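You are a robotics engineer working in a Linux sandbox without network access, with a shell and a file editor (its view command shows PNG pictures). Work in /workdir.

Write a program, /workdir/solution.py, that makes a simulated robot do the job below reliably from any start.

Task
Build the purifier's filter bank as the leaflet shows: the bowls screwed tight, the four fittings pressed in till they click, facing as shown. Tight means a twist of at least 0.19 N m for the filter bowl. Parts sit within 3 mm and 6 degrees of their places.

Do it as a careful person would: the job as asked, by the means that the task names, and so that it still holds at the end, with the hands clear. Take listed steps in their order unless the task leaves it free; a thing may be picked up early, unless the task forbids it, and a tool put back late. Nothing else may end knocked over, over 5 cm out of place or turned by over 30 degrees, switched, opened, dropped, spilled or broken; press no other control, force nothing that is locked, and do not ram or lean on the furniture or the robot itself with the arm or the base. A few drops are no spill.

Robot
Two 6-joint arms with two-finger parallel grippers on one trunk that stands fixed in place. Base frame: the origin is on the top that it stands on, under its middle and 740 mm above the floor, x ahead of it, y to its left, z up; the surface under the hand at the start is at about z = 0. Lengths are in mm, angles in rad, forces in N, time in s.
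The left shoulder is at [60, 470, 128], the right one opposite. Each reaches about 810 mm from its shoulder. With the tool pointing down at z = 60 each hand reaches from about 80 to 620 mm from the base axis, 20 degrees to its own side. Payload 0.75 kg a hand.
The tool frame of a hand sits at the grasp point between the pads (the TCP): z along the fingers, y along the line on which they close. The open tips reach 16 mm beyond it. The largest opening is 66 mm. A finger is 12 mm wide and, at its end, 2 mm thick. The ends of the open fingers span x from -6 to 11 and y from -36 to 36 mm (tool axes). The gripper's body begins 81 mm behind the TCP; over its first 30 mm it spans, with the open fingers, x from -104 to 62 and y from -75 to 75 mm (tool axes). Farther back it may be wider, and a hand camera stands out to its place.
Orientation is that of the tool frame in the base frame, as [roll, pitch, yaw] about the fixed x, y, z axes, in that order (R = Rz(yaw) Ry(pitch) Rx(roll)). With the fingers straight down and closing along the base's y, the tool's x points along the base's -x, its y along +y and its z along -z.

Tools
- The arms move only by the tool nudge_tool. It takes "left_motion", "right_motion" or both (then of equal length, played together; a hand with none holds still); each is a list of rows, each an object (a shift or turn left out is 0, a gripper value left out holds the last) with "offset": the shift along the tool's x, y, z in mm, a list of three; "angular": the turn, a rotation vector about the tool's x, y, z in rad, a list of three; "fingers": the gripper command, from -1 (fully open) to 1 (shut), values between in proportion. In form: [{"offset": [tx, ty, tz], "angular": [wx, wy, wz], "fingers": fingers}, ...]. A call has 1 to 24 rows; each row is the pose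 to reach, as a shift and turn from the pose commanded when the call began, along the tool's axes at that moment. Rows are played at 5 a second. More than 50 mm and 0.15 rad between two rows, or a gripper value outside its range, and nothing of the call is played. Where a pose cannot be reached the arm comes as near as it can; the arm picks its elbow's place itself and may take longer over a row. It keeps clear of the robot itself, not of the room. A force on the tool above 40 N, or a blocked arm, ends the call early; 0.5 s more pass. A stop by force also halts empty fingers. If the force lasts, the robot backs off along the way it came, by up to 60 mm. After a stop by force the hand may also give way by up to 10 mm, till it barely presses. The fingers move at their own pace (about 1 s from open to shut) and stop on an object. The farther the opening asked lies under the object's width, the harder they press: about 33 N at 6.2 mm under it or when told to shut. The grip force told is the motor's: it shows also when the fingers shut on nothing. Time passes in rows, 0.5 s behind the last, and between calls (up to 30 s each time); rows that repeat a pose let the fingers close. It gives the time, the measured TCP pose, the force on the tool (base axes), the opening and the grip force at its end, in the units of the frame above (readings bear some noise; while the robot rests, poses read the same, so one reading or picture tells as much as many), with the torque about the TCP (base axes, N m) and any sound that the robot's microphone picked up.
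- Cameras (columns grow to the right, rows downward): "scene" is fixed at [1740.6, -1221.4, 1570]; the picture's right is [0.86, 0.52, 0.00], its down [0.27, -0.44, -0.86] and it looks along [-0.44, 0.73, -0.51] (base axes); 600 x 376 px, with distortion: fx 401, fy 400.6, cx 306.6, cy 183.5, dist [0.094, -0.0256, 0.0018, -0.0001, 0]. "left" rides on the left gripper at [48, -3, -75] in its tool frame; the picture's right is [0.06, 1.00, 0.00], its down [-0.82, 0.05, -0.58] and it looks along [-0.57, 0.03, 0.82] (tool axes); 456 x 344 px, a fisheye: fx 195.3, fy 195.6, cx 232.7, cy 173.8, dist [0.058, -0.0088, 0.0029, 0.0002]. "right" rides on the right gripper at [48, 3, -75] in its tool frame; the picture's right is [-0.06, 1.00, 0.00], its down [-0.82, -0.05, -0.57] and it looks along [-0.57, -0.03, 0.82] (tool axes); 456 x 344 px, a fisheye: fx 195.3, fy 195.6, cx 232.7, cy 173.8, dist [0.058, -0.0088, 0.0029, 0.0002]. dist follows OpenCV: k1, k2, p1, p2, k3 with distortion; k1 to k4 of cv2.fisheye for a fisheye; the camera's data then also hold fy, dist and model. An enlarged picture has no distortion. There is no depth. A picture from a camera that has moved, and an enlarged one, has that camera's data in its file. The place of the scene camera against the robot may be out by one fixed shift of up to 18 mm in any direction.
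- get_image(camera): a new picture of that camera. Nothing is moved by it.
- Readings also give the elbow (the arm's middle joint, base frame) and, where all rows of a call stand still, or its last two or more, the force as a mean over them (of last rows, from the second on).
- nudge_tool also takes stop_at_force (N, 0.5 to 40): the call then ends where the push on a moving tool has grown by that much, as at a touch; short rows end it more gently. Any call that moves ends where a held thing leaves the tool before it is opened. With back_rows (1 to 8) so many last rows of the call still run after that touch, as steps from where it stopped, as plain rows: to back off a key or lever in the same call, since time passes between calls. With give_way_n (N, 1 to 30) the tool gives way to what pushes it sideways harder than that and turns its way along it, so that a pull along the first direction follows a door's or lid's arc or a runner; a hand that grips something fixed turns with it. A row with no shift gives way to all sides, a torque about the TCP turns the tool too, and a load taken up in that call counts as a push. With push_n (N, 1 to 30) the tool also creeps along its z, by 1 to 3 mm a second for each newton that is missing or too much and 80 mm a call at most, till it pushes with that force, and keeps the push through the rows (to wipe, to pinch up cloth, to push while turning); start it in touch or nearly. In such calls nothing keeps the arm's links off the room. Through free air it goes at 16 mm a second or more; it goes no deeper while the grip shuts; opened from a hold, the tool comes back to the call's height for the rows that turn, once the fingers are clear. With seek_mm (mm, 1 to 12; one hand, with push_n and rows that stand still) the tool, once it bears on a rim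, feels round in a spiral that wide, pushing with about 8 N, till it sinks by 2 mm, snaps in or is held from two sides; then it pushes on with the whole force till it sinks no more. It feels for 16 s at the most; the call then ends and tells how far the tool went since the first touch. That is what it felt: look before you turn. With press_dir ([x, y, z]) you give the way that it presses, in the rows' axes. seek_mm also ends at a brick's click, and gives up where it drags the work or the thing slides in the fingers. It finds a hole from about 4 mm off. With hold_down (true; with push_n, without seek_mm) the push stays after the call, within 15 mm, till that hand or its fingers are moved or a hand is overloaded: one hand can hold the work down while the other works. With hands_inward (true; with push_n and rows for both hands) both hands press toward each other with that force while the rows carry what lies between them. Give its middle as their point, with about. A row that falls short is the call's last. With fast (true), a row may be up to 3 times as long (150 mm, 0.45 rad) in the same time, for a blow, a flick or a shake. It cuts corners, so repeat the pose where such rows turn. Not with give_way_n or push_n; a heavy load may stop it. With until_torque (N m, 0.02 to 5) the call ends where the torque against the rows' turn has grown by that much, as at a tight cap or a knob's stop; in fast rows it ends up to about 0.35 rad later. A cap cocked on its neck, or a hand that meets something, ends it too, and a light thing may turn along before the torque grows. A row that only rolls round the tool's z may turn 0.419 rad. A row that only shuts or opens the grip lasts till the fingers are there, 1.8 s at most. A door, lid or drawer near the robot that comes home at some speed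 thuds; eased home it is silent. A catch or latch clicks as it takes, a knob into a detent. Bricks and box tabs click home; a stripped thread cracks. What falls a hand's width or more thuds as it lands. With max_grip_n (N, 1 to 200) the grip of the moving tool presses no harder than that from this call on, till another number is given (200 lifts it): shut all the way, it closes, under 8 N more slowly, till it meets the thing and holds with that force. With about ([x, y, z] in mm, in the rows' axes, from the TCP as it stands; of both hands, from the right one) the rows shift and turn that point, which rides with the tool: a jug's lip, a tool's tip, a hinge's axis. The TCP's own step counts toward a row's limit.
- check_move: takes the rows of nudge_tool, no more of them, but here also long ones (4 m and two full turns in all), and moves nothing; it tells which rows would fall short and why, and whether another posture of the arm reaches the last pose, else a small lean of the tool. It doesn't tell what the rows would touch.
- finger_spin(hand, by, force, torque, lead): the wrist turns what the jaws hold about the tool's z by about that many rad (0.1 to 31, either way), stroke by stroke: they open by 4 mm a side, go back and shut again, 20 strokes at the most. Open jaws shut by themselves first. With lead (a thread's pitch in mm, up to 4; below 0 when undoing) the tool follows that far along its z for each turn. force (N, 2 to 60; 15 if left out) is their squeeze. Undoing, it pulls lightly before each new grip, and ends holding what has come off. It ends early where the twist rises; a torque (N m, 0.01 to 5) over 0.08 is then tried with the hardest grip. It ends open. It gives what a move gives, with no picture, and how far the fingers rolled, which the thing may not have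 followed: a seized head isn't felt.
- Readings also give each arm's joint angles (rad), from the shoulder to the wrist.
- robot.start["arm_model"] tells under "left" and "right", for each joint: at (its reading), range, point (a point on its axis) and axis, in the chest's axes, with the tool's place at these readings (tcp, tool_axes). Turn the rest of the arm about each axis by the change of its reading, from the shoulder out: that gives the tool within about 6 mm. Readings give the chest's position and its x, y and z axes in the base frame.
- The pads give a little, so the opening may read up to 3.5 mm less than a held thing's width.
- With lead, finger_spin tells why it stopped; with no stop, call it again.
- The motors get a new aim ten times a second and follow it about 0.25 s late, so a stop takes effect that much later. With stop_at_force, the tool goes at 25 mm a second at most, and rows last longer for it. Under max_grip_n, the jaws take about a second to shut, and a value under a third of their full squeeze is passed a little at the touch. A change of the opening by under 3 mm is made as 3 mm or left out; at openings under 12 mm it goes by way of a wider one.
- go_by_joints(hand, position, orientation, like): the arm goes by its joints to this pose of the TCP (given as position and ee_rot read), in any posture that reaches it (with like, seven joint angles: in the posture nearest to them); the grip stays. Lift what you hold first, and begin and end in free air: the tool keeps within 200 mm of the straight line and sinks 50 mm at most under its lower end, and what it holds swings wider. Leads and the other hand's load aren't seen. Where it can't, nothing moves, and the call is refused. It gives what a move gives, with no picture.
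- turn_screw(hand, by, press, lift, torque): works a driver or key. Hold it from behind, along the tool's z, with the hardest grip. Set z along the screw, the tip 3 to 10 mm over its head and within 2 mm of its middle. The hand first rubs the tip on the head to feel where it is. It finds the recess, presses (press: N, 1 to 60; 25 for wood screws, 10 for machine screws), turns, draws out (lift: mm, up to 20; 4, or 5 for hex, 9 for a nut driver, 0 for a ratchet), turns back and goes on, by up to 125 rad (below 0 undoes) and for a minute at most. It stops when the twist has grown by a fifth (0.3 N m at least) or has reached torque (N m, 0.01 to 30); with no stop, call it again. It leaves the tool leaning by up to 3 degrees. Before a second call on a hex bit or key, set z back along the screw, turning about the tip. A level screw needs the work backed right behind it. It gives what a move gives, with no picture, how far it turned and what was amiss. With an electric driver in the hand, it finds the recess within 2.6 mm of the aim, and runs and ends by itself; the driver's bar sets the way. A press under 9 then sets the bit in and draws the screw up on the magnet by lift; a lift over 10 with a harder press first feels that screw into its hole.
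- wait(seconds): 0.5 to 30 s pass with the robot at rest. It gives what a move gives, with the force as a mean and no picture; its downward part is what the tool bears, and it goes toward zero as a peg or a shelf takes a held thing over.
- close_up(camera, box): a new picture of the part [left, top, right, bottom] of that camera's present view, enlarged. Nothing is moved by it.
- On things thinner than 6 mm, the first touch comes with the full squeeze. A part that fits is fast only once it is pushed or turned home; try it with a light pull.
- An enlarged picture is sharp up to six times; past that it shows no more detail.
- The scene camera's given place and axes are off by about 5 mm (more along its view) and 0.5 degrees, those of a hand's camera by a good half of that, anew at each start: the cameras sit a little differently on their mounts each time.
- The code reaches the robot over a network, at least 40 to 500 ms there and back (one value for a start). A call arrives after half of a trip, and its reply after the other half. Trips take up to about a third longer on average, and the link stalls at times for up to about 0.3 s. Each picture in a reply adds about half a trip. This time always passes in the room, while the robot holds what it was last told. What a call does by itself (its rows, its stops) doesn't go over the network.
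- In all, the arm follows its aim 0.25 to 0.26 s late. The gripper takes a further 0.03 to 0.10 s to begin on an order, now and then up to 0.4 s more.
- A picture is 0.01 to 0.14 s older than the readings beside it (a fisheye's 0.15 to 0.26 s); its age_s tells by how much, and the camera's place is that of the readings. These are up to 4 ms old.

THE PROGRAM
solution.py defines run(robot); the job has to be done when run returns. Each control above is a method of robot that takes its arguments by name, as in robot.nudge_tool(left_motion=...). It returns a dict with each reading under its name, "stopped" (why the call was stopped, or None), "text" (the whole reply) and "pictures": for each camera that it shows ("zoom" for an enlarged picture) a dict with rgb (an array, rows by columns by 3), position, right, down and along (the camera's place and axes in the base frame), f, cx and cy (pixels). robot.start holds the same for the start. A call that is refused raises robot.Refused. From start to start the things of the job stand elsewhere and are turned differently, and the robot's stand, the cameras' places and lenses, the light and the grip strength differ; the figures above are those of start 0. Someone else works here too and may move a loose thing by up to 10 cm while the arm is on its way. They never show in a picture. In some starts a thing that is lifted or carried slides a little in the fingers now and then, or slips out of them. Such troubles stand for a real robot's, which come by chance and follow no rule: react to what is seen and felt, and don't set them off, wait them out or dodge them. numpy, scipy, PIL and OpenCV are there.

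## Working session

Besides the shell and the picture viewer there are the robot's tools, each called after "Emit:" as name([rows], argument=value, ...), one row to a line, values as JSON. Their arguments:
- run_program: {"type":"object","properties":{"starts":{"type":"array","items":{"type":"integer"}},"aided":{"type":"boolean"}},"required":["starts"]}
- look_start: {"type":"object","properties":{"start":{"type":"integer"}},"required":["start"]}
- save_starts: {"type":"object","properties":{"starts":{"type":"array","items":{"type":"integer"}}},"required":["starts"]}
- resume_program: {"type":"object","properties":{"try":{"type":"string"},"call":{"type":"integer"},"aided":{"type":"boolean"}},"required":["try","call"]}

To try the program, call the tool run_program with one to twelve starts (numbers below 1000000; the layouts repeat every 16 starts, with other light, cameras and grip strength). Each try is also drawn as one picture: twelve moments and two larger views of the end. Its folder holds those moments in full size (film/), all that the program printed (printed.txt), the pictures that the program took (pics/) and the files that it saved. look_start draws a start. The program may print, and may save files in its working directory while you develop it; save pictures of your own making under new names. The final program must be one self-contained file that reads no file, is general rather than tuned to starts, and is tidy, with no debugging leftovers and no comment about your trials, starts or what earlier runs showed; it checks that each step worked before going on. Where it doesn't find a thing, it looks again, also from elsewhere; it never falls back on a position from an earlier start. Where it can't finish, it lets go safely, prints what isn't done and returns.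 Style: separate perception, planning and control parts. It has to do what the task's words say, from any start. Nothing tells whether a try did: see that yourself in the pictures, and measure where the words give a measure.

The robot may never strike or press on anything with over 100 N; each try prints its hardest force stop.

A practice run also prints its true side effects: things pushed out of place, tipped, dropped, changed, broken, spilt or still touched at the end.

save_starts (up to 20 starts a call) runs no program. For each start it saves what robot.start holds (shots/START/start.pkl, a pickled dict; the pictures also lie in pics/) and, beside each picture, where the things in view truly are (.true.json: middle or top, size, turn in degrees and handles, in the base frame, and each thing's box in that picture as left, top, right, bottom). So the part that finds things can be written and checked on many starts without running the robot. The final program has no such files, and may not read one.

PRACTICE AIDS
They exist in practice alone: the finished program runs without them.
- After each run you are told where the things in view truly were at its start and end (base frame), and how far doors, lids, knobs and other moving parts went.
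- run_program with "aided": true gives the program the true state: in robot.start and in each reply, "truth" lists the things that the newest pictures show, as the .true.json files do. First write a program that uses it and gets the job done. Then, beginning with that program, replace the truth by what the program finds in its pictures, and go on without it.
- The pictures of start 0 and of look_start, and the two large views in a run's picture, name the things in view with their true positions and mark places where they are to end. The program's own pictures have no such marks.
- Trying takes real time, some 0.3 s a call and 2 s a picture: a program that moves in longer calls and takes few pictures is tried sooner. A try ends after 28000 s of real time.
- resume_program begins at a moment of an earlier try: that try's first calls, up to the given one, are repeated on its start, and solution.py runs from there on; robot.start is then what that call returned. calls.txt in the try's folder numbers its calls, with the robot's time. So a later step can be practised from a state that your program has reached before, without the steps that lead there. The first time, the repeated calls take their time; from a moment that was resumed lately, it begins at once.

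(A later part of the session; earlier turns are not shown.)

```bash
cd /workdir && cat src/24_things* src/30_vision*
```

```text
# --------------------------------------------------------------------------------------
# The head, the leaflet and the parts
# --------------------------------------------------------------------------------------

# The head's frame has its origin on the table, x toward the ports and y from IN to OUT.
SOCKETS = [(-17.0, y) for y in (-82.0, 0.0, 82.0)]
PORTS = [(46.1, y) for y in (-123.0, -41.0, 41.0, 123.0)]
DECK, COLLAR_TOP, PEG_TOP, PORT_TOP, TUBE_TOP, CAP_TOP = 24.0, 40.0, 47.0, 38.2, 121.0, 126.0
WALL_X, WALL_TOP = -66.5, 47.0
TRAY_TOP, TRAY_RIM, HOLDER_FLOOR = 4.0, 13.0, 6.0
LOOSE = 31.0   # the height of the foot of a fitting or bowl that stands loosely on its seat


def head_shape():
    shape = Shape(spots=[(x, y, DECK) for x in (20, 55) for y in (-82, 0, 82)])
    shape.line((62.5, -135, DECK), (62.5, 135, DECK))
    shape.block((-66, 66), (-150, 150), (0, DECK)).block((WALL_X - 2, WALL_X + 2), (-150, 150), (0, WALL_TOP))
    for xy in SOCKETS:
        shape.rim(COLLAR_TOP, 32.8, xy).rim(COLLAR_TOP, 27.55, xy).pillar(DECK, COLLAR_TOP, 32.8, xy)
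        shape.rim(PEG_TOP, 3.75, xy).wall(38, 44, 5.54, xy).solid(DECK, PEG_TOP - 1.5, 5.5, xy)
    for xy in PORTS:
        shape.rim(PORT_TOP, 4.87, xy).rim(PORT_TOP, 10.35, xy).solid(DECK, PORT_TOP, 10.35, xy)
    return shape


def leaflet_shape():
    """A board that leans back from its front edge, which is the frame's y axis, over a flat base."""
    board = np.array([[0, -210, 1], [0, 210, 1], [-133, 210, 269], [-133, -210, 269]], float)
    back = np.array([[-193, -210, 1], [-193, 210, 1]], float)
    shape = Shape(blocks=[np.vstack([board, back])], spots=list(0.93 * board + 0.07 * board.mean(0)), spacing=14.0)
    for a, b in zip([*board, *back], [*np.roll(board, 1, axis=0), *board[:2]]):
        shape.line(a, b)
    return shape


def sleeve(height, radius, bore, chamfer):
    """A hollow cylinder whose bore is chamfered at both ends."""
    shape = Shape().wall(1, height - 1, radius).solid(chamfer + 0.3, height - chamfer - 0.3, radius - 0.1)
    return shape.rim(0.5, radius).rim(height - 0.5, radius).rim(chamfer, bore).rim(height - chamfer, bore)


def bowl_shape():
    shape = Shape().rim(0, 25.6).wall(1, 15, 25.6).rim(15, 29).rim(19, 29).wall(72, 107, 26.1)
    shape.grain = [point for z in (27, 40, 53, 66) for point in circle(Z * z, Z, 22, 7)]
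    shape.spots = [point for z in (33, 70, 102) for point in circle(Z * z, Z, 20, 6)]
    return shape.rim(108, 26.1).rim(112, 22.2).solid(1, 107, 25.4).solid(15.3, 18.7, 28.8).pillar(0, 111, 26)


def stem():
    return Shape(spacing=3.0).drum((0, 0, 1), (0, 0, 12), 4.4)


def elbow_shape():
    """An elbow whose branch points along x."""
    shape = stem().drum((0, 0, 12.7), (0, 0, 36), 8.0).rim(38, 6.0).drum((21.4, 0, 29), (23.1, 0, 29), 6.05)
    root, end = np.array([[4.0, 0, 29], [20.5, 0, 29]])
    shape.rims += [(end, X, 7.5), (end + 2.6 * X, X, 2.9)]
    shape.walls.append((root, end, 7.5))
    shape.solids.append((root, end - 0.3 * X, 7.4))
    return shape


def gauge_shape():
    """A gauge whose dial faces along x."""
    shape = stem().drum((-6.7, 0, 42), (8.3, 0, 42), 19.0).solid(12, 24, 6.4)
    shape.rims.append((np.array([-8.8, 0, 42]), X, 17.05))
    return shape


@dataclass(eq=False)
class Kind:
    """A kind of thing. A part's frame has its origin at the middle of its foot, z up."""

    name: str
    shape: Shape
    colour: str
    height: float = 0.0
    radius: float = 100.0
    grasps: list = ()
    entries: tuple = ()      # the heights at which its foot passes onto or into something
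    home: float = 0.0        # the height of its foot in its seat
    pushes: tuple = ()       # the forces in N with which it is pressed home, in turn
    facing: float = None     # the yaw that it has in its seat, unless it is round
    clicks: bool = False
    reversible: bool = False

    @property
    def middle(self):
        return Z * self.height / 2

    def alike(self, pose):
        """The poses that cannot be told from this one."""
        ends = [pose]
        if self.reversible and pose.axis[2] < 0.7:
            ends.append(pose @ Pose(2 * self.middle, turn(X * np.pi)))
        yaws = np.arange(-180, 180, 10) * DEG if self.facing is None else [0.0]
        return [end @ upright((0, 0, 0), yaw) for end in ends for yaw in yaws]

    def faces_right(self, pose, tolerance=25 * DEG):
        return self.facing is None or abs(wrap(pose.yaw - self.facing)) < tolerance

    def lying(self, level):
        """The poses in which it can lie along x on a level surface, its middle over the origin."""
        rolls = [0.0] if self.facing is None else [self.facing, self.facing + np.pi]
        return [Pose((-self.height / 2, 0, level + self.radius), turn(Y * np.pi / 2) @ turn(Z * roll))
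                for roll in rolls if self.height > 2 * self.radius]


STEEP, SLANTED = (5, 15, 25, 33, 40), (5, 15, 25, 35, 45, 55)


def long_grasps(height, width, top, lying_pad):
    """Grasps near the top of a long part, and across its middle for when it lies."""
    return (grasps((0, 0, top), width, [0], SLANTED + (-25, -45), 4.0)
            + grasps((0, 0, 0.45 * height), width, [0], (-90, 90, -105, 105), lying_pad, cost=-3.0))


def cartridge(name, colour):
    return Kind(f"{name} cartridge", sleeve(79, 19, 9.75, 1.55), colour, 79, 19, long_grasps(79, 38, 64, 2.0),
                (TUBE_TOP,), 34.0, (7,), reversible=True)


def fitting(name, shape, colour, height, radius, ways, facing):
    return Kind(name, shape, colour, height, radius, ways, (PORT_TOP,), 26.0, (10, 17, 24, 31), facing, clicks=True)


WALL_GRASPS = [grasp for y in (-138, -122, -108, 108, 122, 138)
               for skew in (0, -15, 15) for grasp in grasps((WALL_X, y, 40), 4, [skew - 90 * np.sign(y)],
                                                            (-25, -10, 5, 15, 25, 35), 8.0, cost=abs(skew) / 30)]
ELBOW_GRASPS = (grasps((1, 0, 29), 16, (0, 180), (-40, -25, -10) + SLANTED, 6.0, 16.5)
                + grasps((7.5, 0, 29), 31, (-90, 90), (-45, 15, 45), 9.0, 16.5, 2.0))
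GAUGE_GRASPS = (grasps((0, 0, 45), 17, (-90, 90), (-40, -25, -10) + SLANTED, 6.0)
                + grasps((0, 0, 42), 38, (0, 180), (-45, -10) + SLANTED[:-1], 9.0, cost=0.3)
                + rim_grasps((0, 0, 42), 38, (90, 100, 110, 120), (15, 25, 35, 45, 50), 9.5, 0.6))
STOPPER_GRASPS = grasps((0, 0, 24), 18, [0], SLANTED + (40, 50, -15, -40, -45, -50), 8.0, 16.5)

HEAD = Kind("filter head", head_shape(), "white", grasps=WALL_GRASPS)
LEAFLET = Kind("leaflet", leaflet_shape(), "white")
HOLDER, PEG = Shape().drum((0, 0, -2), (0, 0, 12.3), 9.0), Shape().solid(0, 22, 5.5)
TUBE = Kind("core tube", sleeve(96, 8.9, 5.85, 0.8), "grey", 96, 9, long_grasps(96, 18, 80, 9.0),
            (PEG_TOP,), 25.0, (7,), reversible=True)
SEAL = Kind("rubber seal", sleeve(9.3, 16, 9.6, 1.35), "red", 9.3, 16, grasps((0, 0, 6.5), 32, [0], STEEP, above=1.5),
            (TUBE_TOP,), 25.0, reversible=True)
SEDIMENT, CARBON, MINERAL = cartridge("sediment", "white"), cartridge("carbon", "black"), cartridge("mineral", "blue")
CAP = Kind("end cap", Shape().drum((0, 0, 0.3), (0, 0, 12.75), 17).rim(14, 15.8), "green", 14, 17,
           grasps((0, 0, 8.5), 34, [0], STEEP, above=2.2), (TUBE_TOP,), 112.0, (10, 20))
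BOWL = Kind("filter bowl", bowl_shape(), "clear", 112, 26, long_grasps(112, 53, 96, 2.0), (CAP_TOP, COLLAR_TOP), 25.0)
INLET = fitting("blue inlet elbow", elbow_shape(), "blue", 38, 8, ELBOW_GRASPS, -np.pi / 2)
OUTLET = fitting("yellow outlet elbow", elbow_shape(), "yellow", 38, 8, ELBOW_GRASPS, np.pi / 2)
GAUGE = fitting("pressure gauge", gauge_shape(), "black", 61, 8.5, GAUGE_GRASPS, 0.0)
STOPPER = fitting("red stopper", stem().drum((0, 0, 12), (0, 0, 28.7), 9.0).rim(30, 7.8), "red", 30, 9,
                  STOPPER_GRASPS, None)

TRAYS = [(TUBE, SEAL, INLET, OUTLET, GAUGE, STOPPER), (SEDIMENT, CARBON, MINERAL, CAP, BOWL)]   # left, right
# The leaflet's steps. Within a step the seat that is farthest from the parts' tray comes first.
STEPS = ([(TUBE, xy) for xy in SOCKETS] + [(SEAL, xy) for xy in SOCKETS]
         + list(zip((MINERAL, CARBON, SEDIMENT), SOCKETS[::-1]))
         + [(CAP, xy) for xy in SOCKETS[::-1]] + [(BOWL, xy) for xy in SOCKETS[::-1]]
         + [(INLET, PORTS[0]), (OUTLET, PORTS[3]), (GAUGE, PORTS[1]), (STOPPER, PORTS[2])])


@dataclass(eq=False)
class Part:
    """One part. Its pose is in the base frame while it is loose, in the head's while it is on
    a seat, and None while it is held or not found; then it is likely to be near some point. It is
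    done once it was felt and seen to be home."""

    kind: Kind
    pose: Pose = None
    seat: tuple = None
    done: bool = False
    near: np.ndarray = None


@dataclass
class Load:
    """A held part, its pose in the tool's frame, and its width between the jaws."""

    part: Part
    hold: Pose
    width: float


class World:
    """Where everything is believed to be."""

    def __init__(self):
        self.head, self.leaflet = None, None
        self.parts = [Part(kind) for kind, _ in STEPS]
        self.holders = []     # the pegs and holders on the trays
        self.clearings = []   # the middles of the trays

    def pose_of(self, part):
        return self.head @ part.pose if part.seat else part.pose

    def set(self, part, pose, seat=None):
        part.pose, part.seat = self.head.inverse() @ pose if seat else pose, seat

    @staticmethod
    def lose(part, near):
        part.pose, part.seat, part.done, part.near = None, None, False, near

    def part_on(self, seat, kind):
        return next((part for part in self.parts if part.seat == seat and part.kind is kind), None)

    def body_of(self, part):
        return Body(part.kind.shape, self.pose_of(part))

    def part_bodies(self, but=None):
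        return [self.body_of(part) for part in self.parts if part.pose and part is not but] + self.holders

    def fixtures(self):
        return [Body(kind.shape, pose) for kind, pose in ((HEAD, self.head), (LEAFLET, self.leaflet)) if pose]

    def bodies(self, but=None):
        return self.fixtures() + self.part_bodies(but)

    def with_head_at(self, pose):
        moved = copy(self)
        moved.head = pose
        return moved
# ======================================================================================
# Perception: pictures and the fitting of edges
# ======================================================================================


def camera_pose(picture):
    axes = np.array([picture["right"], picture["down"], picture["along"]], float).T
    return Pose(picture["position"], Rotation.from_matrix(axes).as_matrix())


def lens_pixels(picture, pose, points):
    """Where points appear in a camera's own, distorted picture."""
    x, y, z = pose.local(points).T
    k = picture["dist"]
    if picture["model"] == "fisheye":
        radius = np.hypot(x, y) + 1e-9
        angle = np.arctan2(radius, z)
        scale = angle * (1 + sum(k[i] * angle ** (2 * i + 2) for i in range(4))) / radius
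    else:
        square = (x * x + y * y) / z ** 2
        scale = (1 + k[0] * square + k[1] * square ** 2) / z
    return np.c_[picture["cx"] + picture["f"] * x * scale, picture["cy"] + picture["fy"] * y * scale]


class View:
    """An undistorted picture and the camera's pose as well as it is known."""

    def __init__(self, picture, pose):
        self.rgb = picture["rgb"].astype(np.float32)
        self.f, self.centre = picture["f"], np.array([picture["cx"], picture["cy"]])
        self.pose = pose
        self.clear = np.ones(self.rgb.shape[:2], np.uint8)

    def pixels(self, points):
        local = self.pose.local(points)
        return self.centre + self.f * local[..., :2] / np.maximum(local[..., 2:], 1e-3)

    def rays(self, pixels):
        flat = (np.asarray(pixels, float) - self.centre) / self.f
        return unit(flat @ self.pose.R[:, :2].T + self.pose.axis)

    def on_level(self, pixels, z):
        rays = self.rays(pixels)
        return self.pose.p + rays * (z - self.pose.p[2]) / rays[..., 2:]

    def sample(self, image, pixels):
        """An image's values at a two-dimensional array of pixels."""
        grid = np.clip(pixels, -1e4, 1e4).astype(np.float32)
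        return cv2.remap(image, grid[..., 0], grid[..., 1], cv2.INTER_LINEAR, borderMode=cv2.BORDER_REPLICATE)

    def shows(self, pixels):
        """Which pixels lie in the picture and are not covered by the robot's own hand."""
        height, width = self.clear.shape
        u, v = np.moveaxis(np.clip(np.round(pixels), -1, 1e4).astype(int), -1, 0)
        inside = (u >= 3) & (u < width - 3) & (v >= 3) & (v < height - 3)
        return inside & (self.clear[np.clip(v, 0, height - 1), np.clip(u, 0, width - 1)] > 0)

    def cover(self, corners, mask):
        """Clears a mask within the outline of a convex thing."""
        depth = self.pose.local(corners)[:, 2] - 15
        front, back = depth > 0, depth <= 0
        if front.any():
            share = depth[front, None] / (depth[front, None] - depth[back])
            cuts = corners[front, None] + share[..., None] * (corners[back] - corners[front, None])
            pixels = self.pixels(np.vstack([corners[front], cuts.reshape(-1, 3)]))
            cv2.fillConvexPoly(mask, cv2.convexHull(np.clip(pixels, -3e4, 3e4).astype(np.int32)), 0)


def visible_edges(view, body, others, spacing=8.0):
    """A body's edge points in view, some pixels apart, with their directions."""
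    eye = view.pose.p
    step = spacing * np.linalg.norm(body.pose.p - eye) / view.f
    points, tangents = body.shape.edges(body.pose.local(eye), step)
    keep = ~body.shape.hides(points, body.pose.local(eye), -0.25)
    points, tangents = body.pose.at(points[keep]), tangents[keep] @ body.pose.R.T
    keep = view.shows(view.pixels(points))
    for other in others:
        if other is not body:
            keep &= ~other.shape.hides(other.pose.local(points), other.pose.local(eye), 0.6)
    return points[keep], tangents[keep]


def edge_normals(view, points, tangents):
    along = unit(view.pixels(points + 0.05 * tangents) - view.pixels(points))
    return np.c_[along[:, 1], -along[:, 0]]


def nearest_edges(view, pixels, normals, reach):
    """For each pixel: how far along its normal the likeliest edge lies, and if one does."""
    steps = np.arange(-reach - 3, reach + 4)
    line = pixels[:, None] + steps[None, :, None] * normals[:, None]
    sideways = normals[:, None, ::-1] * [-1, 1]
    profile = np.mean([view.sample(view.rgb, line + k * sideways) for k in range(-2, 3)], axis=0)
    slope = np.linalg.norm(gaussian_filter1d(profile, 1.0, axis=1, order=1), axis=2) / np.sqrt(3)
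    before, middle, after = slope[:, :-2], slope[:, 1:-1], slope[:, 2:]
    peak = (middle > before) & (middle >= after) & (middle > 1.8) & (np.abs(steps[1:-1]) <= reach)
    score = peak * np.sqrt(middle) * np.exp(-2.0 * (steps[1:-1] / reach) ** 2)
    best = (np.arange(len(pixels)), score.argmax(1))
    fraction = 0.5 * (before[best] - after[best]) / (before[best] - 2 * middle[best] + after[best] - 1e-9)
    return steps[1:-1][best[1]] + np.clip(fraction, -1, 1), score[best] > 0


@dataclass
class Fit:
    """How well a body's edges were found: their number in view, the share that was met, the
    squared distance gone in units of the spread, and the information that they give on the pose."""

    count: int = 0
    share: float = 0.0
    surprise: float = 0.0
    information: np.ndarray = field(default_factory=lambda: np.zeros((6, 6)))


def fit_body(view, body, others=(), reaches=(10, 6, 4, 3), prior=None):
    """Moves a body, within its spread about a prior pose, till its edges lie on the picture's."""
    prior = prior or body.pose
    weights = np.linalg.lstsq(body.spread, prior.twist_to(body.pose), rcond=None)[0]
    fit = Fit()
    for reach in reaches:
        points, tangents = visible_edges(view, body, others)
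        if len(points) < 8:
            return Fit()
        normals = edge_normals(view, points, tangents)
        offsets, found = nearest_edges(view, view.pixels(points), normals, reach)
        local = view.pose.local(points)
        slope = np.c_[normals, -(normals * local[:, :2]).sum(1) / local[:, 2]] * view.f / local[:, 2:]
        slope = slope @ view.pose.R.T
        jacobian = np.c_[slope, np.cross(points - body.pose.p, slope)]
        design, change = jacobian @ body.spread, np.zeros(len(weights))
        for scale in np.geomspace(reach / 2, max(0.5, reach / 8), 6):
            trust = found / (1 + ((offsets - design @ change) / scale) ** 2) / 1.5 ** 2
            normal = design.T @ (trust[:, None] * design) + np.eye(len(weights))
            change = np.linalg.solve(normal, design.T @ (trust * offsets) - weights)
        weights = weights + change
        body.pose = prior.twisted(body.spread @ weights)
        met = found & (np.abs(offsets - design @ change) < np.clip(0.2 * view.f / local[:, 2], 1.0, 1.6))
        fit = Fit(len(points), float(met.mean()), weights @ weights, jacobian.T @ (trust[:, None] * jacobian))
    return fit


# --------------------------------------------------------------------------------------
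# Finding the head
# --------------------------------------------------------------------------------------

HEAD_AREA = np.array([[240, -330], [760, 330]])


def plan_view(view, area, z, step=1.0):
    """The picture laid flat on a level plane (rows along x), and where it shows that plane."""
    x, y = np.meshgrid(*(np.arange(low, high, step) for low, high in area.T), indexing="ij")
    pixels = view.pixels(np.stack([x, y, np.full(x.shape, z)], axis=-1))
    return view.sample(cv2.GaussianBlur(view.rgb, (0, 0), 0.8), pixels), view.shows(pixels)


def ring_response(slopes, radius, width):
    """For each cell: how much brighter it gets outward across a ring round that cell."""
    half = int(radius + 3 * width + 1)
    x, y = np.mgrid[-half:half + 1, -half:half + 1]
    distance = np.hypot(x, y) + 1e-6
    ring = np.exp(-0.5 * ((distance - radius) / width) ** 2)
    ring /= ring.sum() * distance
    return sum(cv2.filter2D(slope, -1, (ring * d).astype(np.float32)) for slope, d in zip(slopes, (x, y)))


def head_marks(view):
    """The middles of the collars and ports in the head's frame, and their pixels."""
    flat, shown = plan_view(view, HEAD_AREA, COLLAR_TOP - 1)
    slopes = np.gradient(cv2.GaussianBlur(np.log(flat.min(2) + 30), (0, 0), 1))
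    slopes = [slope * shown / (np.hypot(*slopes) + 0.015) for slope in slopes]
    white = cv2.blur(((flat.min(2) > 0.7 * flat.max(2)) & (flat.min(2) > 70)).astype(np.float32), (15, 15))
    scales = (0.92, 1.0, 1.08)
    collars = white * np.max([ring_response(slopes, 26.5 * s, 1.3) - 0.5 * ring_response(slopes, 34 * s, 1.3)
                              for s in scales], axis=0)
    holes = white * np.clip(ring_response(slopes, 5, 1), 0, 1)
    marks = np.array([(*xy, COLLAR_TOP) for xy in SOCKETS] + [(*xy, PORT_TOP) for xy in PORTS])
    maps = [collars] * 3 + [holes] * 4
    slack = [np.pad(maximum_filter(m, 13), 160) for m in (collars, holes)]
    rows, columns = collars.shape
    best = (-1.0, None)
    for yaw in np.arange(-40, 41, 2) * DEG:
        for scale in scales:
            cells = np.round(scale * marks @ turn(Z * yaw).T)[:, :2].astype(int) + 160
            total = sum(slack[i >= 3][x:x + rows:2, y:y + columns:2] for i, (x, y) in enumerate(cells))
            if total.max() > best[0]:
                best = (total.max(), cells - 160 + 2 * np.array(np.unravel_index(total.argmax(), total.shape)))
    found = []
    for mark, response, cell in zip(marks, maps, best[1]):
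        corner = np.maximum(cell - 6, 0)
        patch = response[corner[0]:corner[0] + 13, corner[1]:corner[1] + 13]
        if patch.size and patch.max() > 0.3:
            xy = HEAD_AREA[0] + corner + np.unravel_index(patch.argmax(), patch.shape)
            found.append((mark, view.pixels(np.r_[xy, COLLAR_TOP - 1])))
    return found


def find_head(view, others=()):
    """Searches a picture for the head. Gives its body and the fit, or None."""
    found = head_marks(view)
    if len(found) < 5:
        return None
    marks, pixels = (np.array(part) for part in zip(*found))
    flat = view.on_level(pixels, COLLAR_TOP - 1)
    a, b = ((p - p.mean(0))[:, :2] @ [1, 1j] for p in (marks, flat))
    axes = turn(Z * np.angle((b * a.conj()).sum()))
    guess = Pose((flat.mean(0) - axes @ marks.mean(0)) * [1, 1, 0], axes)
    sigmas = np.array([20, 20, 15, 0.08, 0.08, 0.08])
    solved = least_squares(lambda w: np.r_[(view.pixels(guess.twisted(w * sigmas).at(marks)) - pixels).ravel(), 2 * w],
                           np.zeros(6), loss="soft_l1", f_scale=2)
    body = Body(HEAD.shape, guess.twisted(solved.x * sigmas), np.diag(sigmas / 2))
    return body, fit_body(view, body, others, (8, 6, 4, 3, 3))
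```

```bash
cd /workdir && cat src/45_tracking* src/50_control*
```

```text
# --------------------------------------------------------------------------------------
# Keeping the world up to date
# --------------------------------------------------------------------------------------

# The match from which on a search believes in a thing, in the order in which they are searched for.
LEAST_MATCH = {SEAL: 0.45, OUTLET: 0.14, INLET: 0.12, STOPPER: 0.3, CAP: 0.35, MINERAL: 0.38, CARBON: 0.38,
               TUBE: 0.38, GAUGE: 0.28, SEDIMENT: 0.4, BOWL: 0.2}
LEAFLET_AREA = [[200, -220], [440, 220]]


def rests(kind, as_laid_out):
    """The ways in which a kind of part may rest: as on its tray, or in any way."""
    yaws = [0] if kind.facing is None else kind.facing / DEG + np.arange(-20, 21 if as_laid_out else 340, 20)
    found = [Rest(Pose(Z * (HOLDER_FLOOR if kind.clicks else TRAY_TOP)), np.array(yaws) * DEG)]
    if kind is BOWL or not as_laid_out:
        yaws = np.arange(0, 180 if kind.reversible else 360, 9 if kind.height > 70 else 20) * DEG
        found += [Rest(pose, yaws, 5.0 if kind.height > 70 else 3.5) for pose in kind.lying(TRAY_TOP / 2)]
    return found


def is_met(fit, share, count=20):
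    return fit.count >= count and fit.share >= share


class Tracker:
    """Brings the world up to date from views."""

    def __init__(self, world):
        self.world = world
        self.doubted = []    # the places at which a close look did not find a part
        self.phantoms = []   # those at which that happened twice

    def doubt(self, part):
        body = self.world.body_of(part)
        if any(np.linalg.norm(body.pose.p - point) < 10 for point in self.doubted):
            self.phantoms.append(body)
        self.doubted.append(body.pose.p)

    def find_leaflet(self, views):
        clues = [Clues(view, self.world.bodies()) for view in views]
        found = search(clues, LEAFLET, [Rest(Pose(), np.arange(-30, 31, 4) * DEG, 9.0)], LEAFLET_AREA, least=0.3)
        note('leaflet', [(round(s, 2), p.p, round(p.yaw / DEG)) for s, p in found])  #dev
        self.world.leaflet = found[0][1] if found else None

    def find_parts(self, views, parts, area, as_laid_out):
        """Searches an area for missing parts."""
        clues = [Clues(view, self.world.bodies() + self.phantoms) for view in views]
        for kind, least in LEAST_MATCH.items():
            wanted = [part for part in parts if part.kind is kind]
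            found = search(clues, kind, rests(kind, as_laid_out), area, len(wanted), least) if wanted else []
            if wanted: note('found', kind.name, len(wanted), [(round(s, 2), p.p.round(), round(p.axis[2], 1)) for s, p in found])  #dev
            for part, (_, pose) in zip(wanted, found):
                self.world.set(part, pose)

    def note_trays(self):
        """Takes the trays' pegs, holders and middles from the parts as they are laid out."""
        world = self.world
        standing = [part for part in world.parts if part.pose and part.pose.axis[2] > 0.7]
        world.holders = [Body(HOLDER if part.kind.clicks else PEG, part.pose) for part in standing
                         if part.kind.clicks or part.kind is TUBE]
        rows = [[part.pose.p for part in standing if part.kind in kinds] for kinds in ((SEAL,), (SEDIMENT, CARBON, MINERAL))]
        world.clearings = [np.median(row, axis=0) for row in rows if row]

    def follow_head(self, view, load=None):
        """The head's pose as a view has it, which takes in the errors that the arm has there, or None."""
        world = self.world
        others = world.part_bodies() + ([Body(load.part.kind.shape, view.tool @ load.hold)] if load else [])
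        for shift, yaw in ((3, 0.015), (12, 0.08)):
            body = uncertain(HEAD.shape, world.head, shift, shift, 1, 0.004, 0.004, yaw)
            fit = locate(view, body, others)
            note('head', view.index, fit.count, round(fit.share, 2), world.head.twist_to(body.pose) * [1, 1, 1, 57, 57, 57])  #dev
            if is_met(fit, 0.42, 40):
                world.head = upright(body.pose.p * [1, 1, 0], body.pose.yaw)
                return body.pose
        return None

    def follow_loose(self, view, part):
        """Whether a part that rests on a tray or the table is still about where it was."""
        kind, lies = part.kind, part.pose.axis[2] < 0.7
        tilt, yaw = (0.02, 0.1) if lies else (0.01, 0.0 if kind.facing is None else 0.15)
        body = uncertain(kind.shape, part.pose, 4, 4, 1.5, tilt, tilt, yaw, frame=Pose(part.pose.at(kind.middle)))
        fit = locate(view, body, self.world.bodies(part))
        note('loose', kind.name, view.index, fit.count, round(fit.share, 2), part.pose.twist_to(body.pose) * [1, 1, 1, 57, 57, 57], 'match', round(shown(view, kind, body.pose), 2))  #dev
        if not is_met(fit, 0.3) or shown(view, kind, body.pose) < 0.1:
            return False
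        self.world.set(part, body.pose if lies else upright(body.pose.p, body.pose.yaw))
        return True

    def follow_seated(self, view, head, part, height_spread):
        """Whether a part is on its seat of the head as this arm sees that."""
        kind, prior = part.kind, head @ upright((*part.seat, part.pose.p[2]), part.pose.yaw)
        body = uncertain(kind.shape, prior, 0.6, 0.6, height_spread, 0.015, 0.015, 0.0 if kind.facing is None else 0.12)
        others = [other for other in self.world.with_head_at(head).bodies(part) if kind is not BOWL or other.shape is HEAD.shape]
        fit = locate(view, body, others)
        note('seated', kind.name, view.index, fit.count, round(fit.share, 2), (head.inverse() @ body.pose).p - [*part.seat, 0], body.pose.axis[:2] * 57, 'yaw', round((head.inverse() @ body.pose).yaw / DEG, 1), 'match', round(shown(view, kind, body.pose), 2))  #dev
        if not is_met(fit, 0.25, 10):
            return False
        part.pose = head.inverse() @ body.pose
        return True

    def follow_load(self, view, load):
        """Whether a held part is in the hand, and how it lies there."""
        kind = load.part.kind
        for scale in (1, 3):
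            body = uncertain(kind.shape, view.tool @ load.hold, 2.5 * scale, 0.6, 2.5 * scale, 0.02, 0.06 * scale, 0.02,
                             frame=view.tool @ Pose(Z * 5))
            fit = locate(view, body)
            hold = view.tool.inverse() @ body.pose
            note('load', kind.name, view.index, fit.count, round(fit.share, 2), load.hold.twist_to(hold) * [1, 1, 1, 57, 57, 57], 'match', round(shown(view, kind, body.pose), 2))  #dev
            if is_met(fit, 0.3, 15):
                load.hold = hold
                return True
        return False


def shown(view, kind, pose):
    """How well a view bears out, by colour and edges, that a kind of thing has a pose."""
    return float(match([Clues(view)], kind, pose, np.zeros((1, 3)), 0.6)[0])
# ======================================================================================
# Control
# ======================================================================================


class Trouble(Exception):
    """A step did not work out."""


class Stopped(Trouble):
    """A move was cut short."""


class HeadLost(Trouble):
    """The head has to be searched for."""


class Hopeless(Exception):
    """The job cannot go on."""


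class Link:
    """The calls to the robot, its latest readings and the sounds that it has heard."""

    ROWS_A_CALL = 24

    def __init__(self, robot):
        self.robot, self.readings, self.sounds = robot, robot.start, ""

    def call(self, name, **arguments):
        try:
            reply = getattr(self.robot, name)(**arguments)
        except self.robot.Refused as refusal:
            raise Trouble(f"the robot refused {name}: {refusal}") from None
        if "left_position" in reply:
            self.readings = reply
        self.sounds += str(reply.get("heard", ""))
        return reply

    def nudge(self, motions, opening=None, **options):
        """Sends, for one arm or for both, a list of commanded poses as rows."""
        fingers = {} if opening is None else {"fingers": float(np.clip(1 - 2 * opening / FULL_OPENING, -1, 1))}
        for first in range(0, max(map(len, motions.values())), self.ROWS_A_CALL):
            batches = {arm: poses[first:first + self.ROWS_A_CALL] for arm, poses in motions.items()}
            rows = {f"{arm.side}_motion": [{"offset": step.p.tolist(), "angular": turn_vector(step.R).tolist(), **fingers}
                                           for step in (arm.commanded.inverse() @ pose for pose in batch)]
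                    for arm, batch in batches.items()}
            stopped = self.call("nudge_tool", **rows, **options)["stopped"]
            for arm, batch in batches.items():
                arm.commanded = arm.kinematics.forward(arm.q - arm.sag) if stopped else batch[-1]
                arm.in_step = arm.in_step and not stopped
            if stopped:
                raise Stopped(stopped)


class Arm:
    """Moves one hand along true poses.

    A soft joint rests off its aim by a sag that wanders slowly, and trails it by a friction
    band in the way that it moves. Both are added to the aims, and the sag is learnt anew after
    each move through free air."""

    SAG = np.array([0.0, 0.022, 0.007, 0.0, 0.001, 0.0])
    BAND = np.array([0.002, 0.019, 0.005, 0.0015, 0.003, 0.002])
    STIFFNESS = np.array([170.0, 190.0, 150.0, 40.0, 45.0, 15.0])
    ROW_MM, ROW_RAD, ROW_TIME = 48.0, 0.145, 0.2
    FAST = 190.0
    WIDE_BOX = (112, 4, 352, 204)

    def __init__(self, link, side):
        self.link, self.side, self.sign = link, side, 1 if side == "left" else -1
        start = link.robot.start
        self.kinematics = Kinematics(np.add(start["chest position"], start["arm_model"][side]["point"][1]))
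        self.model = ArmModel(self.kinematics, self.read_pose().inverse() @ camera_pose(start["pictures"][side]))
        self.sag = self.SAG.copy()
        self.commanded, self.in_step = self.read_pose(), False
        self.load = None

    # -- readings ------------------------------------------------------------------------

    def reading(self, name):
        return self.link.readings[f"{self.side}_{name}"]

    def read_pose(self):
        return Pose(self.reading("position"), Rotation.from_euler("xyz", self.reading("ee_rot")).as_matrix())

    @property
    def q(self):
        return self.kinematics.inverse(self.read_pose())

    @property
    def tool(self):
        return self.model.tool(self.q)

    @property
    def opening(self):
        return self.reading("grip_width")

    @property
    def twist(self):
        """The torque in N m that resists a clockwise turn about the upright, from the wrist's roll."""
        axis = self.read_pose().axis
        return float(np.dot(self.reading("ft_torque"), axis) / axis[2])

    def grips(self, width):
        return width - 4.5 < self.opening < width + 2

    def box_round(self, points, border):
        """The part of this hand's picture that takes in some points and some pixels round them."""
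        lens = self.link.robot.start["pictures"][self.side]
        size = np.array(lens["rgb"].shape[1::-1])
        pixels = np.clip(lens_pixels(lens, self.tool @ self.model.mount, points), 0, size)
        low, high = pixels.min(0) - border, pixels.max(0) + border
        grow = np.maximum(76 - (high - low), 0) / 2
        return np.r_[np.maximum(low - grow, 0), np.minimum(high + grow, size)]

    def look(self, points=None, border=12):
        """A close view of some points from this hand's camera, or else a wide one."""
        box = self.WIDE_BOX if points is None else self.box_round(points, border)
        picture = self.link.call("close_up", camera=self.side, box=[int(round(b)) for b in box])["pictures"]["zoom"]
        q = self.model.readings_of(picture)
        view = View(picture, self.model.tool(q) @ self.model.mount)
        view.q, view.tool = q, self.model.tool(q)
        for piece in finger_pieces(self.opening, 1.5):
            view.cover(view.tool.at(piece), view.clear)
        return view

    # -- moves ---------------------------------------------------------------------------

    def travel(self, tool):
        """Goes to a pose by the joints, which also makes the commanded pose known."""
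        commanded = self.kinematics.forward(self.model.readings(tool) - self.sag)
        reply = self.link.call("go_by_joints", hand=self.side, position=commanded.p.tolist(),
                               orientation=Rotation.from_matrix(commanded.R).as_euler("xyz").tolist())
        self.commanded, self.in_step = commanded, not reply["stopped"]
        if reply["stopped"]:
            self.commanded = self.kinematics.forward(self.q - self.sag)
            raise Stopped(reply["stopped"])

    def aims(self, path):
        """The joints' aims that make them go through some readings."""
        aims, anchor, way = [], self.q, np.zeros(6)
        for q in path:
            moving = np.abs(q - anchor) > 0.0012
            way = np.where(moving, np.sign(q - anchor), way)
            anchor = np.where(moving, q, anchor)
            aims.append(q - self.sag + way * self.BAND)
        return aims

    def play(self, aims, opening=None, **options):
        """Sends joint aims, in rows that are short enough."""
        poses, last = [], self.commanded
        for aim in aims:
            pose = self.kinematics.forward(aim)
            twist = last.twist_to(pose)
            count = int(max(np.linalg.norm(twist[:3]) / self.ROW_MM, np.linalg.norm(twist[3:]) / self.ROW_RAD)) + 1
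            poses += [last.twisted(twist * (i + 1) / count) for i in range(count)]
            last = pose
        self.link.nudge({self: poses}, opening, **options)

    def follow(self, path, rest=1, opening=None, free=True, **options):
        """Goes through joint readings, one a row."""
        aims = self.aims(path)
        self.play(aims + aims[-1:] * rest, opening, **options)
        if free:
            miss = self.q - path[-1]
            self.sag = self.SAG + np.clip(self.sag + 0.6 * miss - self.SAG, -0.012, 0.012)
            self.in_step = self.in_step and np.abs(miss).max() < 0.035

    def line(self, start, end, speed):
        """The readings, one a row, along a straight line."""
        twist = start.twist_to(end)
        count = int(np.ceil(twist_length(twist) / (self.ROW_TIME * speed) - 0.01))
        return [self.model.readings(start.twisted(twist * (i + 1) / count)) for i in range(count)]

    def arc(self, start, end):
        """The readings, one a row, of a move in which all joints turn evenly."""
        a, b = self.model.readings(start), self.model.readings(end)
        tools = [self.kinematics.forward(q) for q in np.linspace(a, b, 7)]
        longest = max(twist_length(first.twist_to(second)) for first, second in zip(tools, tools[1:]))
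        return list(np.linspace(a, b, int(6 * longest / (self.ROW_TIME * self.FAST)) + 2)[1:])

    def move(self, *poses, speed=150.0, **options):
        """Takes the tool along straight lines through these poses."""
        path = [q for a, b in zip((self.tool, *poses), poses) for q in self.line(a, b, speed)]
        self.follow(path or [self.model.readings(poses[-1])], **options)

    def settle(self, tool, point, tolerance, tries=3):
        """Corrects the hand till a point that it carries lies near enough to where this pose puts it."""
        for _ in range(tries):
            if np.linalg.norm(self.tool.at(tool.local(point)) - point) < tolerance:
                return
            self.move(tool)

    def press(self, tool, point, force):
        """Presses down with a point of the hand, which stays at a pose."""
        q = self.model.readings(tool)
        give = self.kinematics.jacobian(q, point)[2] * -force / 1000 / self.STIFFNESS
        aim = q - self.sag + give + np.sign(give) * self.BAND * [0, 1, 1, 0, 1, 0]
        self.play([*np.linspace(self.kinematics.inverse(self.commanded), aim, 4)[1:], aim, aim])

    def relax(self):
        """Takes the strain off the arm, so that it does not spring when it lets go."""
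        self.move(self.tool, free=False)

    def grip(self, opening):
        self.link.nudge({self: [self.commanded] * 2}, opening)


def move_together(ends, speed):
    """Takes both hands along straight lines to their ends in the same time."""
    starts = {arm: arm.tool for arm in ends}
    twists = {arm: starts[arm].twist_to(end) for arm, end in ends.items()}
    count = int(max(map(twist_length, twists.values())) / (Arm.ROW_TIME * speed)) + 1
    shares = [*np.linspace(0, 1, count + 1)[1:], 1.0]
    paths = {arm: [arm.model.readings(starts[arm].twisted(twists[arm] * share)) for share in shares] for arm in ends}
    next(iter(ends)).link.nudge({arm: [arm.kinematics.forward(aim) for aim in arm.aims(paths[arm])] for arm in ends})
```

```bash
cd /workdir && cat src/60_planning*
```

```text
# ======================================================================================
# Planning
# ======================================================================================

BACK_OFF = 55.0   # how far a hand stands back along its axis before and after a grasp
HOVER = 13.0      # how far a part stands over its seat while it is looked at
LIFT = 32.0       # how far a part is raised straight up from where it stood
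LEAST_ROOM = 1.0
SEAL_HIGHEST = 105.0   # a seal is taken down its tube at least to this height
FORK = 15.0            # the opening with which the fingers straddle the head's wall
WORKING_X = 405.0


class Room:
    """The space that some bodies take up."""

    def __init__(self, bodies):
        solids = [(*body.pose.at([a, b]), radius) for body in bodies for a, b, radius in body.shape.solids]
        a, b, self.radii = (np.array(column) for column in zip(*solids, (-Z * 999, -Z * 998, 0)))
        self.starts, self.axes, self.lengths = a, unit(b - a), np.linalg.norm(b - a, axis=1)
        faces = [np.c_[f[:, :3] @ body.pose.R.T, f[:, 3] - f[:, :3] @ body.pose.R.T @ body.pose.p]
                 for body in bodies for f in body.shape.faces] + [np.array([[0, 0, 1, 999]])]
        self.faces, self.firsts = np.vstack(faces), np.cumsum([0] + [len(f) for f in faces[:-1]])

    def distances(self, points):
        heights = points @ self.axes.T - (self.starts * self.axes).sum(1)
        squares = (points ** 2).sum(1)[:, None] - 2 * points @ self.starts.T + (self.starts ** 2).sum(1)
        radial = np.sqrt(np.maximum(squares - heights ** 2, 0)) - self.radii
        axial = np.maximum(-heights, heights - self.lengths) - 0.6
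        rounds = np.maximum(radial, axial)
        rounds = np.where((radial > 0) & (axial > 0), np.hypot(radial, axial), rounds)
        blocks = np.maximum.reduceat(points @ self.faces[:, :3].T + self.faces[:, 3], self.firsts, axis=1)
        return np.minimum(rounds.min(1), blocks.min(1))

    def hand_clearance(self, tool, opening):
        points, needs = hand_points(round(opening))
        return float((self.distances(tool.at(points)) - needs).min())

    def clearance(self, arm, tool, opening, floor=TRAY_RIM, load=None):
        """The least room round an arm and its load. The fingertips may go down to a floor, which
        counts for less since it is known well; all else keeps above a tray's rim round that floor."""
        points, needs = hand_points(round(opening))
        heights = tool.at(points)[:, 2] - needs - np.where(points[:, 2] > -12, floor - 3, min(floor + 8, TRAY_RIM))
        links, radii = arm.kinematics.links(tool)
        least = min(self.hand_clearance(tool, opening), heights.min(), (self.distances(links) - radii).min(),
                    links[-1, 2] - 60)
        if load:
            skin = (tool @ load.hold).at(load.part.kind.shape.skin)
            least = min(least, self.distances(skin).min(), skin[:, 2].min() - TRAY_RIM)
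        return float(least)


def posture_cost(arm, tool):
    """How awkward a pose is for an arm, without bound where it cannot be taken."""
    kinematics = arm.kinematics
    stretch = kinematics.stretch(tool)
    if stretch > 594:
        return np.inf
    q = arm.model.readings(tool)
    if q[4] < 0.3 or np.any(q < kinematics.LOW + 0.08) or np.any(q > kinematics.HIGH - 0.08):
        return np.inf
    return (max(stretch - 555, 0) / 35) ** 2 + (q[3] / 1.6) ** 2 + (q[5] / 2.5) ** 2 + (max(0.7 - q[4], 0) / 0.4) ** 2


def crowding_cost(clearance):
    return np.inf if clearance < LEAST_ROOM else (max(9 - clearance, 0) / 5) ** 2


def backed(tool, distance=BACK_OFF):
    return tool.shifted(-distance * tool.axis)


def opened(width, stand):
    """The opening with which a part is met or left: narrow on the crowded head, else wide."""
    return min(width + (9 if stand.seat else 15), FULL_OPENING)


def cheapest(options, further_cost):
    """Of pairs of first cost and option, the pair that is least once a further cost is added."""
    best = (np.inf, None)
    for cost, option in sorted(options, key=lambda pair: pair[0]):
        if cost >= best[0]:
            break
        best = min(best, (cost + further_cost(option), option), key=lambda pair: pair[0])
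    return best


@dataclass(eq=False)
class Stand:
    """Where a part stands or is to stand: poses that are as good as each other, how far it goes
    straight up from there to get clear, and its seat if that is on the head. A final stand is
    one at which it is pressed home."""

    poses: list
    rise: float = LIFT
    seat: tuple = None
    final: bool = False


@dataclass
class Move:
    """One carry of a part: the arm, the pose to which its grasp refers, and where the part goes."""

    cost: float
    arm: Arm = None
    part: Part = None
    pose: Pose = None
    grasp: Grasp = None
    target: Stand = None


class Planner:
    """Chooses grasps, postures and paths that keep the arms clear of the world and of each other."""

    REGRASP_COST = 5.0

    def __init__(self, world, arms):
        self.world, self.arms = world, arms

    def other(self, arm):
        return self.arms[1 - self.arms.index(arm)]

    def room(self, but=None):
        return Room(self.world.bodies(but))

    def room_with_other_arm(self, arm):
        other = self.other(arm)
        elbow, wrist = other.kinematics.chain(other.kinematics.inverse(other.tool))[2][2:4]
        bodies = [Body(hand_shape(round(other.opening)), other.tool), Body(Shape(solids=[(elbow, wrist, 42)]), Pose())]
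        return Room(self.world.bodies() + bodies)

    # -- stands --------------------------------------------------------------------------

    def stand_of(self, part):
        rise = part.kind.entries[0] + HOVER - part.pose.p[2] if part.seat else LIFT
        return Stand(part.kind.alike(self.world.pose_of(part)), rise, part.seat)

    def stand_on(self, kind, seat, final=True, yaw=None):
        z = SEAL_HIGHEST if kind is SEAL else LOOSE if kind.clicks and not final else kind.home
        pose = self.world.head @ upright((*seat, z), (kind.facing or 0.0) if yaw is None else yaw)
        return Stand(kind.alike(pose), kind.entries[0] + HOVER - z, seat, final)

    def stations(self, part):
        """The stands at which a part can be put down to be taken again in another way."""
        kind, world, yaws = part.kind, self.world, np.arange(0, 360, 30) * DEG
        taken = [other.seat for other in world.parts if other is not part]
        seats = [seat for seat in (PORTS if kind.clicks else SOCKETS if kind is TUBE else []) if seat not in taken]
        stands = [self.stand_on(kind, seat, False, yaw) for seat in seats
                  for yaw in (yaws if kind.facing is not None else [0.0])]
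        points = world.clearings + list(world.head.at([(112, y, 0) for y in (-30, 0, 30, 60)]))
        poses = [Pose(point) for point in points if kind.radius > 15]
        if part.pose and part.pose.axis[2] < 0.7:
            poses += [part.pose.turned_about(part.pose.at(kind.middle), Z * yaw) for yaw in yaws[1:]]
        if not kind.clicks:
            poses += [upright(point, yaw) @ pose for point in world.clearings for yaw in yaws for pose in kind.lying(0)]
        room = self.room(part)
        return stands + [Stand(kind.alike(pose)) for pose in poses if room.distances(pose.at(kind.shape.skin)).min() > 8]

    # -- picking and placing -------------------------------------------------------------

    def access(self, arm, kind, stand, grasp, room):
        """The cost of the best way for an arm to be at a stand with a grasp, and the part's pose then."""
        floor = min(stand.poses[0].at(kind.shape.skin)[:, 2].min() - 1, TRAY_RIM)

        def postures(pose):
            tool = pose @ grasp.tool
            cost = posture_cost(arm, tool) if tool.axis[2] < -0.3 else np.inf
            if cost < np.inf:
                cost = max(cost, posture_cost(arm, backed(tool)), posture_cost(arm, tool.shifted(Z * stand.rise)))
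            return cost

        def crowding(pose):
            tool, least = pose @ grasp.tool, np.inf
            steps = [(backed(tool, d), opened(grasp.width, stand)) for d in (0, 18, 36, BACK_OFF)]
            steps += [(tool.shifted(Z * z), grasp.width) for z in np.linspace(0, stand.rise, int(stand.rise / 25) + 2)]
            for step, opening in steps:
                least = min(least, room.clearance(arm, step, opening, floor))
                if least < LEAST_ROOM:
                    return np.inf
            fall = self.lowest_release(arm, grasp, pose, room) - kind.home if kind is SEAL and stand.seat else 0
            return crowding_cost(least) + fall / 60

        return cheapest([(postures(pose), pose) for pose in stand.poses], crowding)

    def lowest_release(self, arm, grasp, pose, room=None):
        """How far down its tube a seal can be taken before the hand is in the way."""
        room = room or self.room()

        def has_room(z):
            tool = pose.shifted(Z * (z - pose.p[2])) @ grasp.tool
            return all(room.clearance(arm, backed(tool, d), grasp.width + 10) > 4 for d in (0, 25, BACK_OFF))

        return min([SEAL_HIGHEST, *takewhile(has_room, np.arange(SEAL_HIGHEST - 10, COLLAR_TOP, -10))])

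    def route(self, part, target):
        """The first carry of the best way to get a part to a stand, straight or by a station."""
        kind, room, source = part.kind, self.room(part), self.stand_of(part)
        ways = list(product(self.arms, kind.grasps))

        @lru_cache(None)
        def access(stand, arm, grasp):
            return self.access(arm, kind, stand, grasp, room)

        def carry(start, end, bound):
            """The best arm and grasp from one stand to another, the first of which is weighed first."""
            options = [(grasp.cost + access(start, arm, grasp)[0], (arm, grasp)) for arm, grasp in ways]
            return cheapest([option for option in options if option[0] < bound], lambda way: access(end, *way)[0])

        (cost, way), end = carry(source, target, np.inf), target
        if cost > self.REGRASP_COST:
            for station in self.stations(part):
                first, first_way = carry(source, station, cost - self.REGRASP_COST)
                if first < np.inf:
                    total = self.REGRASP_COST + first + carry(target, station, cost - self.REGRASP_COST - first)[0]
                    if total < cost:
                        cost, way, end = total, first_way, station
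        if cost == np.inf:
            return Move(cost)
        arm, grasp = way
        return Move(cost, arm, part, access(source, arm, grasp)[1], grasp, end)

    def landing(self, arm, stands):
        """Of some stands, the one at which an arm best puts down its load, and the load's pose there."""
        load, room = arm.load, self.room()
        grasp = Grasp(load.hold.inverse(), load.width)
        options = [(*self.access(arm, load.part.kind, stand, grasp, room), stand) for stand in stands]
        cost, pose, stand = min(options, key=lambda option: option[0], default=(np.inf, None, None))
        return (stand, pose) if cost < np.inf else None

    # -- shifting the head ---------------------------------------------------------------

    def forks(self, goal, world=None):
        """For each arm a grasp round the head's back wall with which it can be slid to a pose, or None."""
        world = world or self.world
        start = world.head
        heads = [start.twisted(start.twist_to(goal) * share) for share in np.linspace(0, 1, 5)]
        rooms = [Room(world.with_head_at(head).bodies()) for head in heads]
        found = []
        for arm in self.arms:
            def crowding(grasp):
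                steps = [(room, head @ grasp.tool) for room, head in zip(rooms, heads)]
                steps += [(room, backed(tool, d)) for room, tool in (steps[0], steps[-1]) for d in (25, BACK_OFF)]
                return crowding_cost(min(room.clearance(arm, tool, FORK) for room, tool in steps))

            mine = [grasp for grasp in HEAD.grasps if grasp.tool.p[1] * arm.sign > 0]
            options = [(g.cost + max(posture_cost(arm, backed(head @ g.tool, d)) for head in (start, goal)
                                     for d in (0, BACK_OFF)), g) for g in mine]
            found.append(cheapest(options, crowding)[1])
        return found if all(found) else None

    def working_place(self):
        """The nearest place to the robot, down to where both arms reach all seats well, to which the
        head can be slid without touching the leaflet, and from which it can be slid back once built."""
        head, leaflet = self.world.head, Room([Body(LEAFLET.shape, self.world.leaflet)])
        built = copy(self.world)
        built.parts = [Part(kind, upright((*seat, kind.home), kind.facing or 0.0), seat) for kind, seat in STEPS]
        back = np.linspace((WALL_X - 2, -150, 2), (WALL_X - 2, 150, 2), 16)
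        for x in np.arange(min(WORKING_X, head.p[0]), head.p[0] + 1, 5):
            goal = upright((x, head.p[1], 0))
            if leaflet.distances(goal.at(back)).min() > 12 and self.forks(goal) and self.forks(goal, built):
                return goal
        return head

    # -- screwing ------------------------------------------------------------------------

    def stroke(self, part):
        """The best arm and grasp for turning a bowl, with the yaws between which it can swing."""
        room, best = self.room(part), (np.inf, None)
        for arm, grasp in product(self.arms, grasps((0, 0, 97), 53, [0], (0, 10, 20, 30, 40), 6.0)):
            toward = bearing(self.world.pose_of(part).p - arm.kinematics.shoulder) - self.world.head.yaw

            def fits(yaw):
                tools = [self.world.head @ upright((*part.seat, z), yaw) @ grasp.tool for z in (BOWL.home, 33)]
                return (all(posture_cost(arm, t) < 2.5 for t in [*tools, backed(tools[1])])
                        and room.clearance(arm, tools[0], FULL_OPENING) > 4)

            ends = []
            for way in (1, -1):
                yaws = toward + way * np.arange(0, 126, 5) * DEG
                ends.append(list(takewhile(fits, yaws))[-1:])
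            if all(ends):
                swing = ends[0][0] - ends[1][0]
                best = min(best, (3.0 / (swing + 0.01) + 0.3 * grasp.cost, (arm, grasp, ends[0][0], ends[1][0])),
                           key=lambda pair: pair[0])
        return best[1]

    # -- paths ---------------------------------------------------------------------------

    def path(self, arm, goal, opening):
        """Joint readings, one a row, that take an arm to a pose: straight up, across by the
        joints and straight down, as low as leaves enough room."""
        room, start = self.room_with_other_arm(arm), arm.tool
        opening = max(opening, arm.opening)

        def clearance(tool):
            return room.clearance(arm, tool, opening, load=arm.load)

        ends = [(tool.p, clearance(tool)) for tool in (start, goal)]
        best = (-np.inf, None, None)
        for height, middle in product((0, 110, 150, 190, 240, 300), (False, True)):
            vias = [within_reach(arm, tool.shifted(Z * max(height - tool.p[2], 0))) for tool in (start, goal)]
            if middle:
                halfway = (vias[0].p + vias[1].p) / 2
                vias.insert(1, within_reach(arm, vias[0].twisted(vias[0].twist_to(vias[1]) / 2).shifted(
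                    Z * 30 + X * max(420 - halfway[0], 0))))
            qs = arm.line(start, vias[0], arm.FAST)
            for a, b in zip(vias, vias[1:]):
                qs += arm.arc(a, b)
            qs += arm.line(vias[-1], goal, arm.FAST)
            if any(q[4] < 0.15 or np.any(q < arm.kinematics.LOW) or np.any(q > arm.kinematics.HIGH) for q in qs):
                continue
            tools = [arm.model.tool(q) for q in in_steps(qs, 2)]
            found = np.array([clearance(tool) for tool in tools])
            wanted = [min([18] + [free + 0.25 * np.linalg.norm(tool.p - p) for p, free in ends]) for tool in tools]
            spare = (found - wanted).min()
            if spare > -1.5:
                return qs
            best = max(best, (spare, found.min(), qs), key=lambda option: option[0])
        if best[2] is None or best[1] < min(2, *(free - 1 for _, free in ends)):
            raise Trouble(f"the {arm.side} arm has no clear way")
        return best[2]


def in_steps(qs, count):
    return qs[:1] + [a + (b - a) * (i + 1) / count for a, b in zip(qs, qs[1:]) for i in range(count)]


def parking(arm):
    return Pose((330, arm.sign * 440, 290), tool_axes(0, 0.1))


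def viewpoint(arm, target, distance, heading=0.0, lean=0.2, roll=0.0):
    """A pose from which a hand points at a target, leaning further where it has to reach."""
    for lean in np.arange(lean, 1.15, 0.03):
        axes = tool_axes(bearing(target - arm.kinematics.shoulder) + arm.sign * heading, lean) @ turn(-Z * arm.sign * roll)
        tool = Pose(target - axes[:, 2] * distance, axes)
        if arm.kinematics.stretch(tool) < 580:
            break
    return within_reach(arm, tool)


def within_reach(arm, tool, stretch=594.0):
    """A pose drawn toward the shoulder till the arm reaches it."""
    while arm.kinematics.stretch(tool) > stretch:
        tool = tool.shifted(4 * unit((arm.kinematics.shoulder - tool.p + arm.kinematics.HAND * tool.axis) * [1, 1, 0.1]))
    return tool
```

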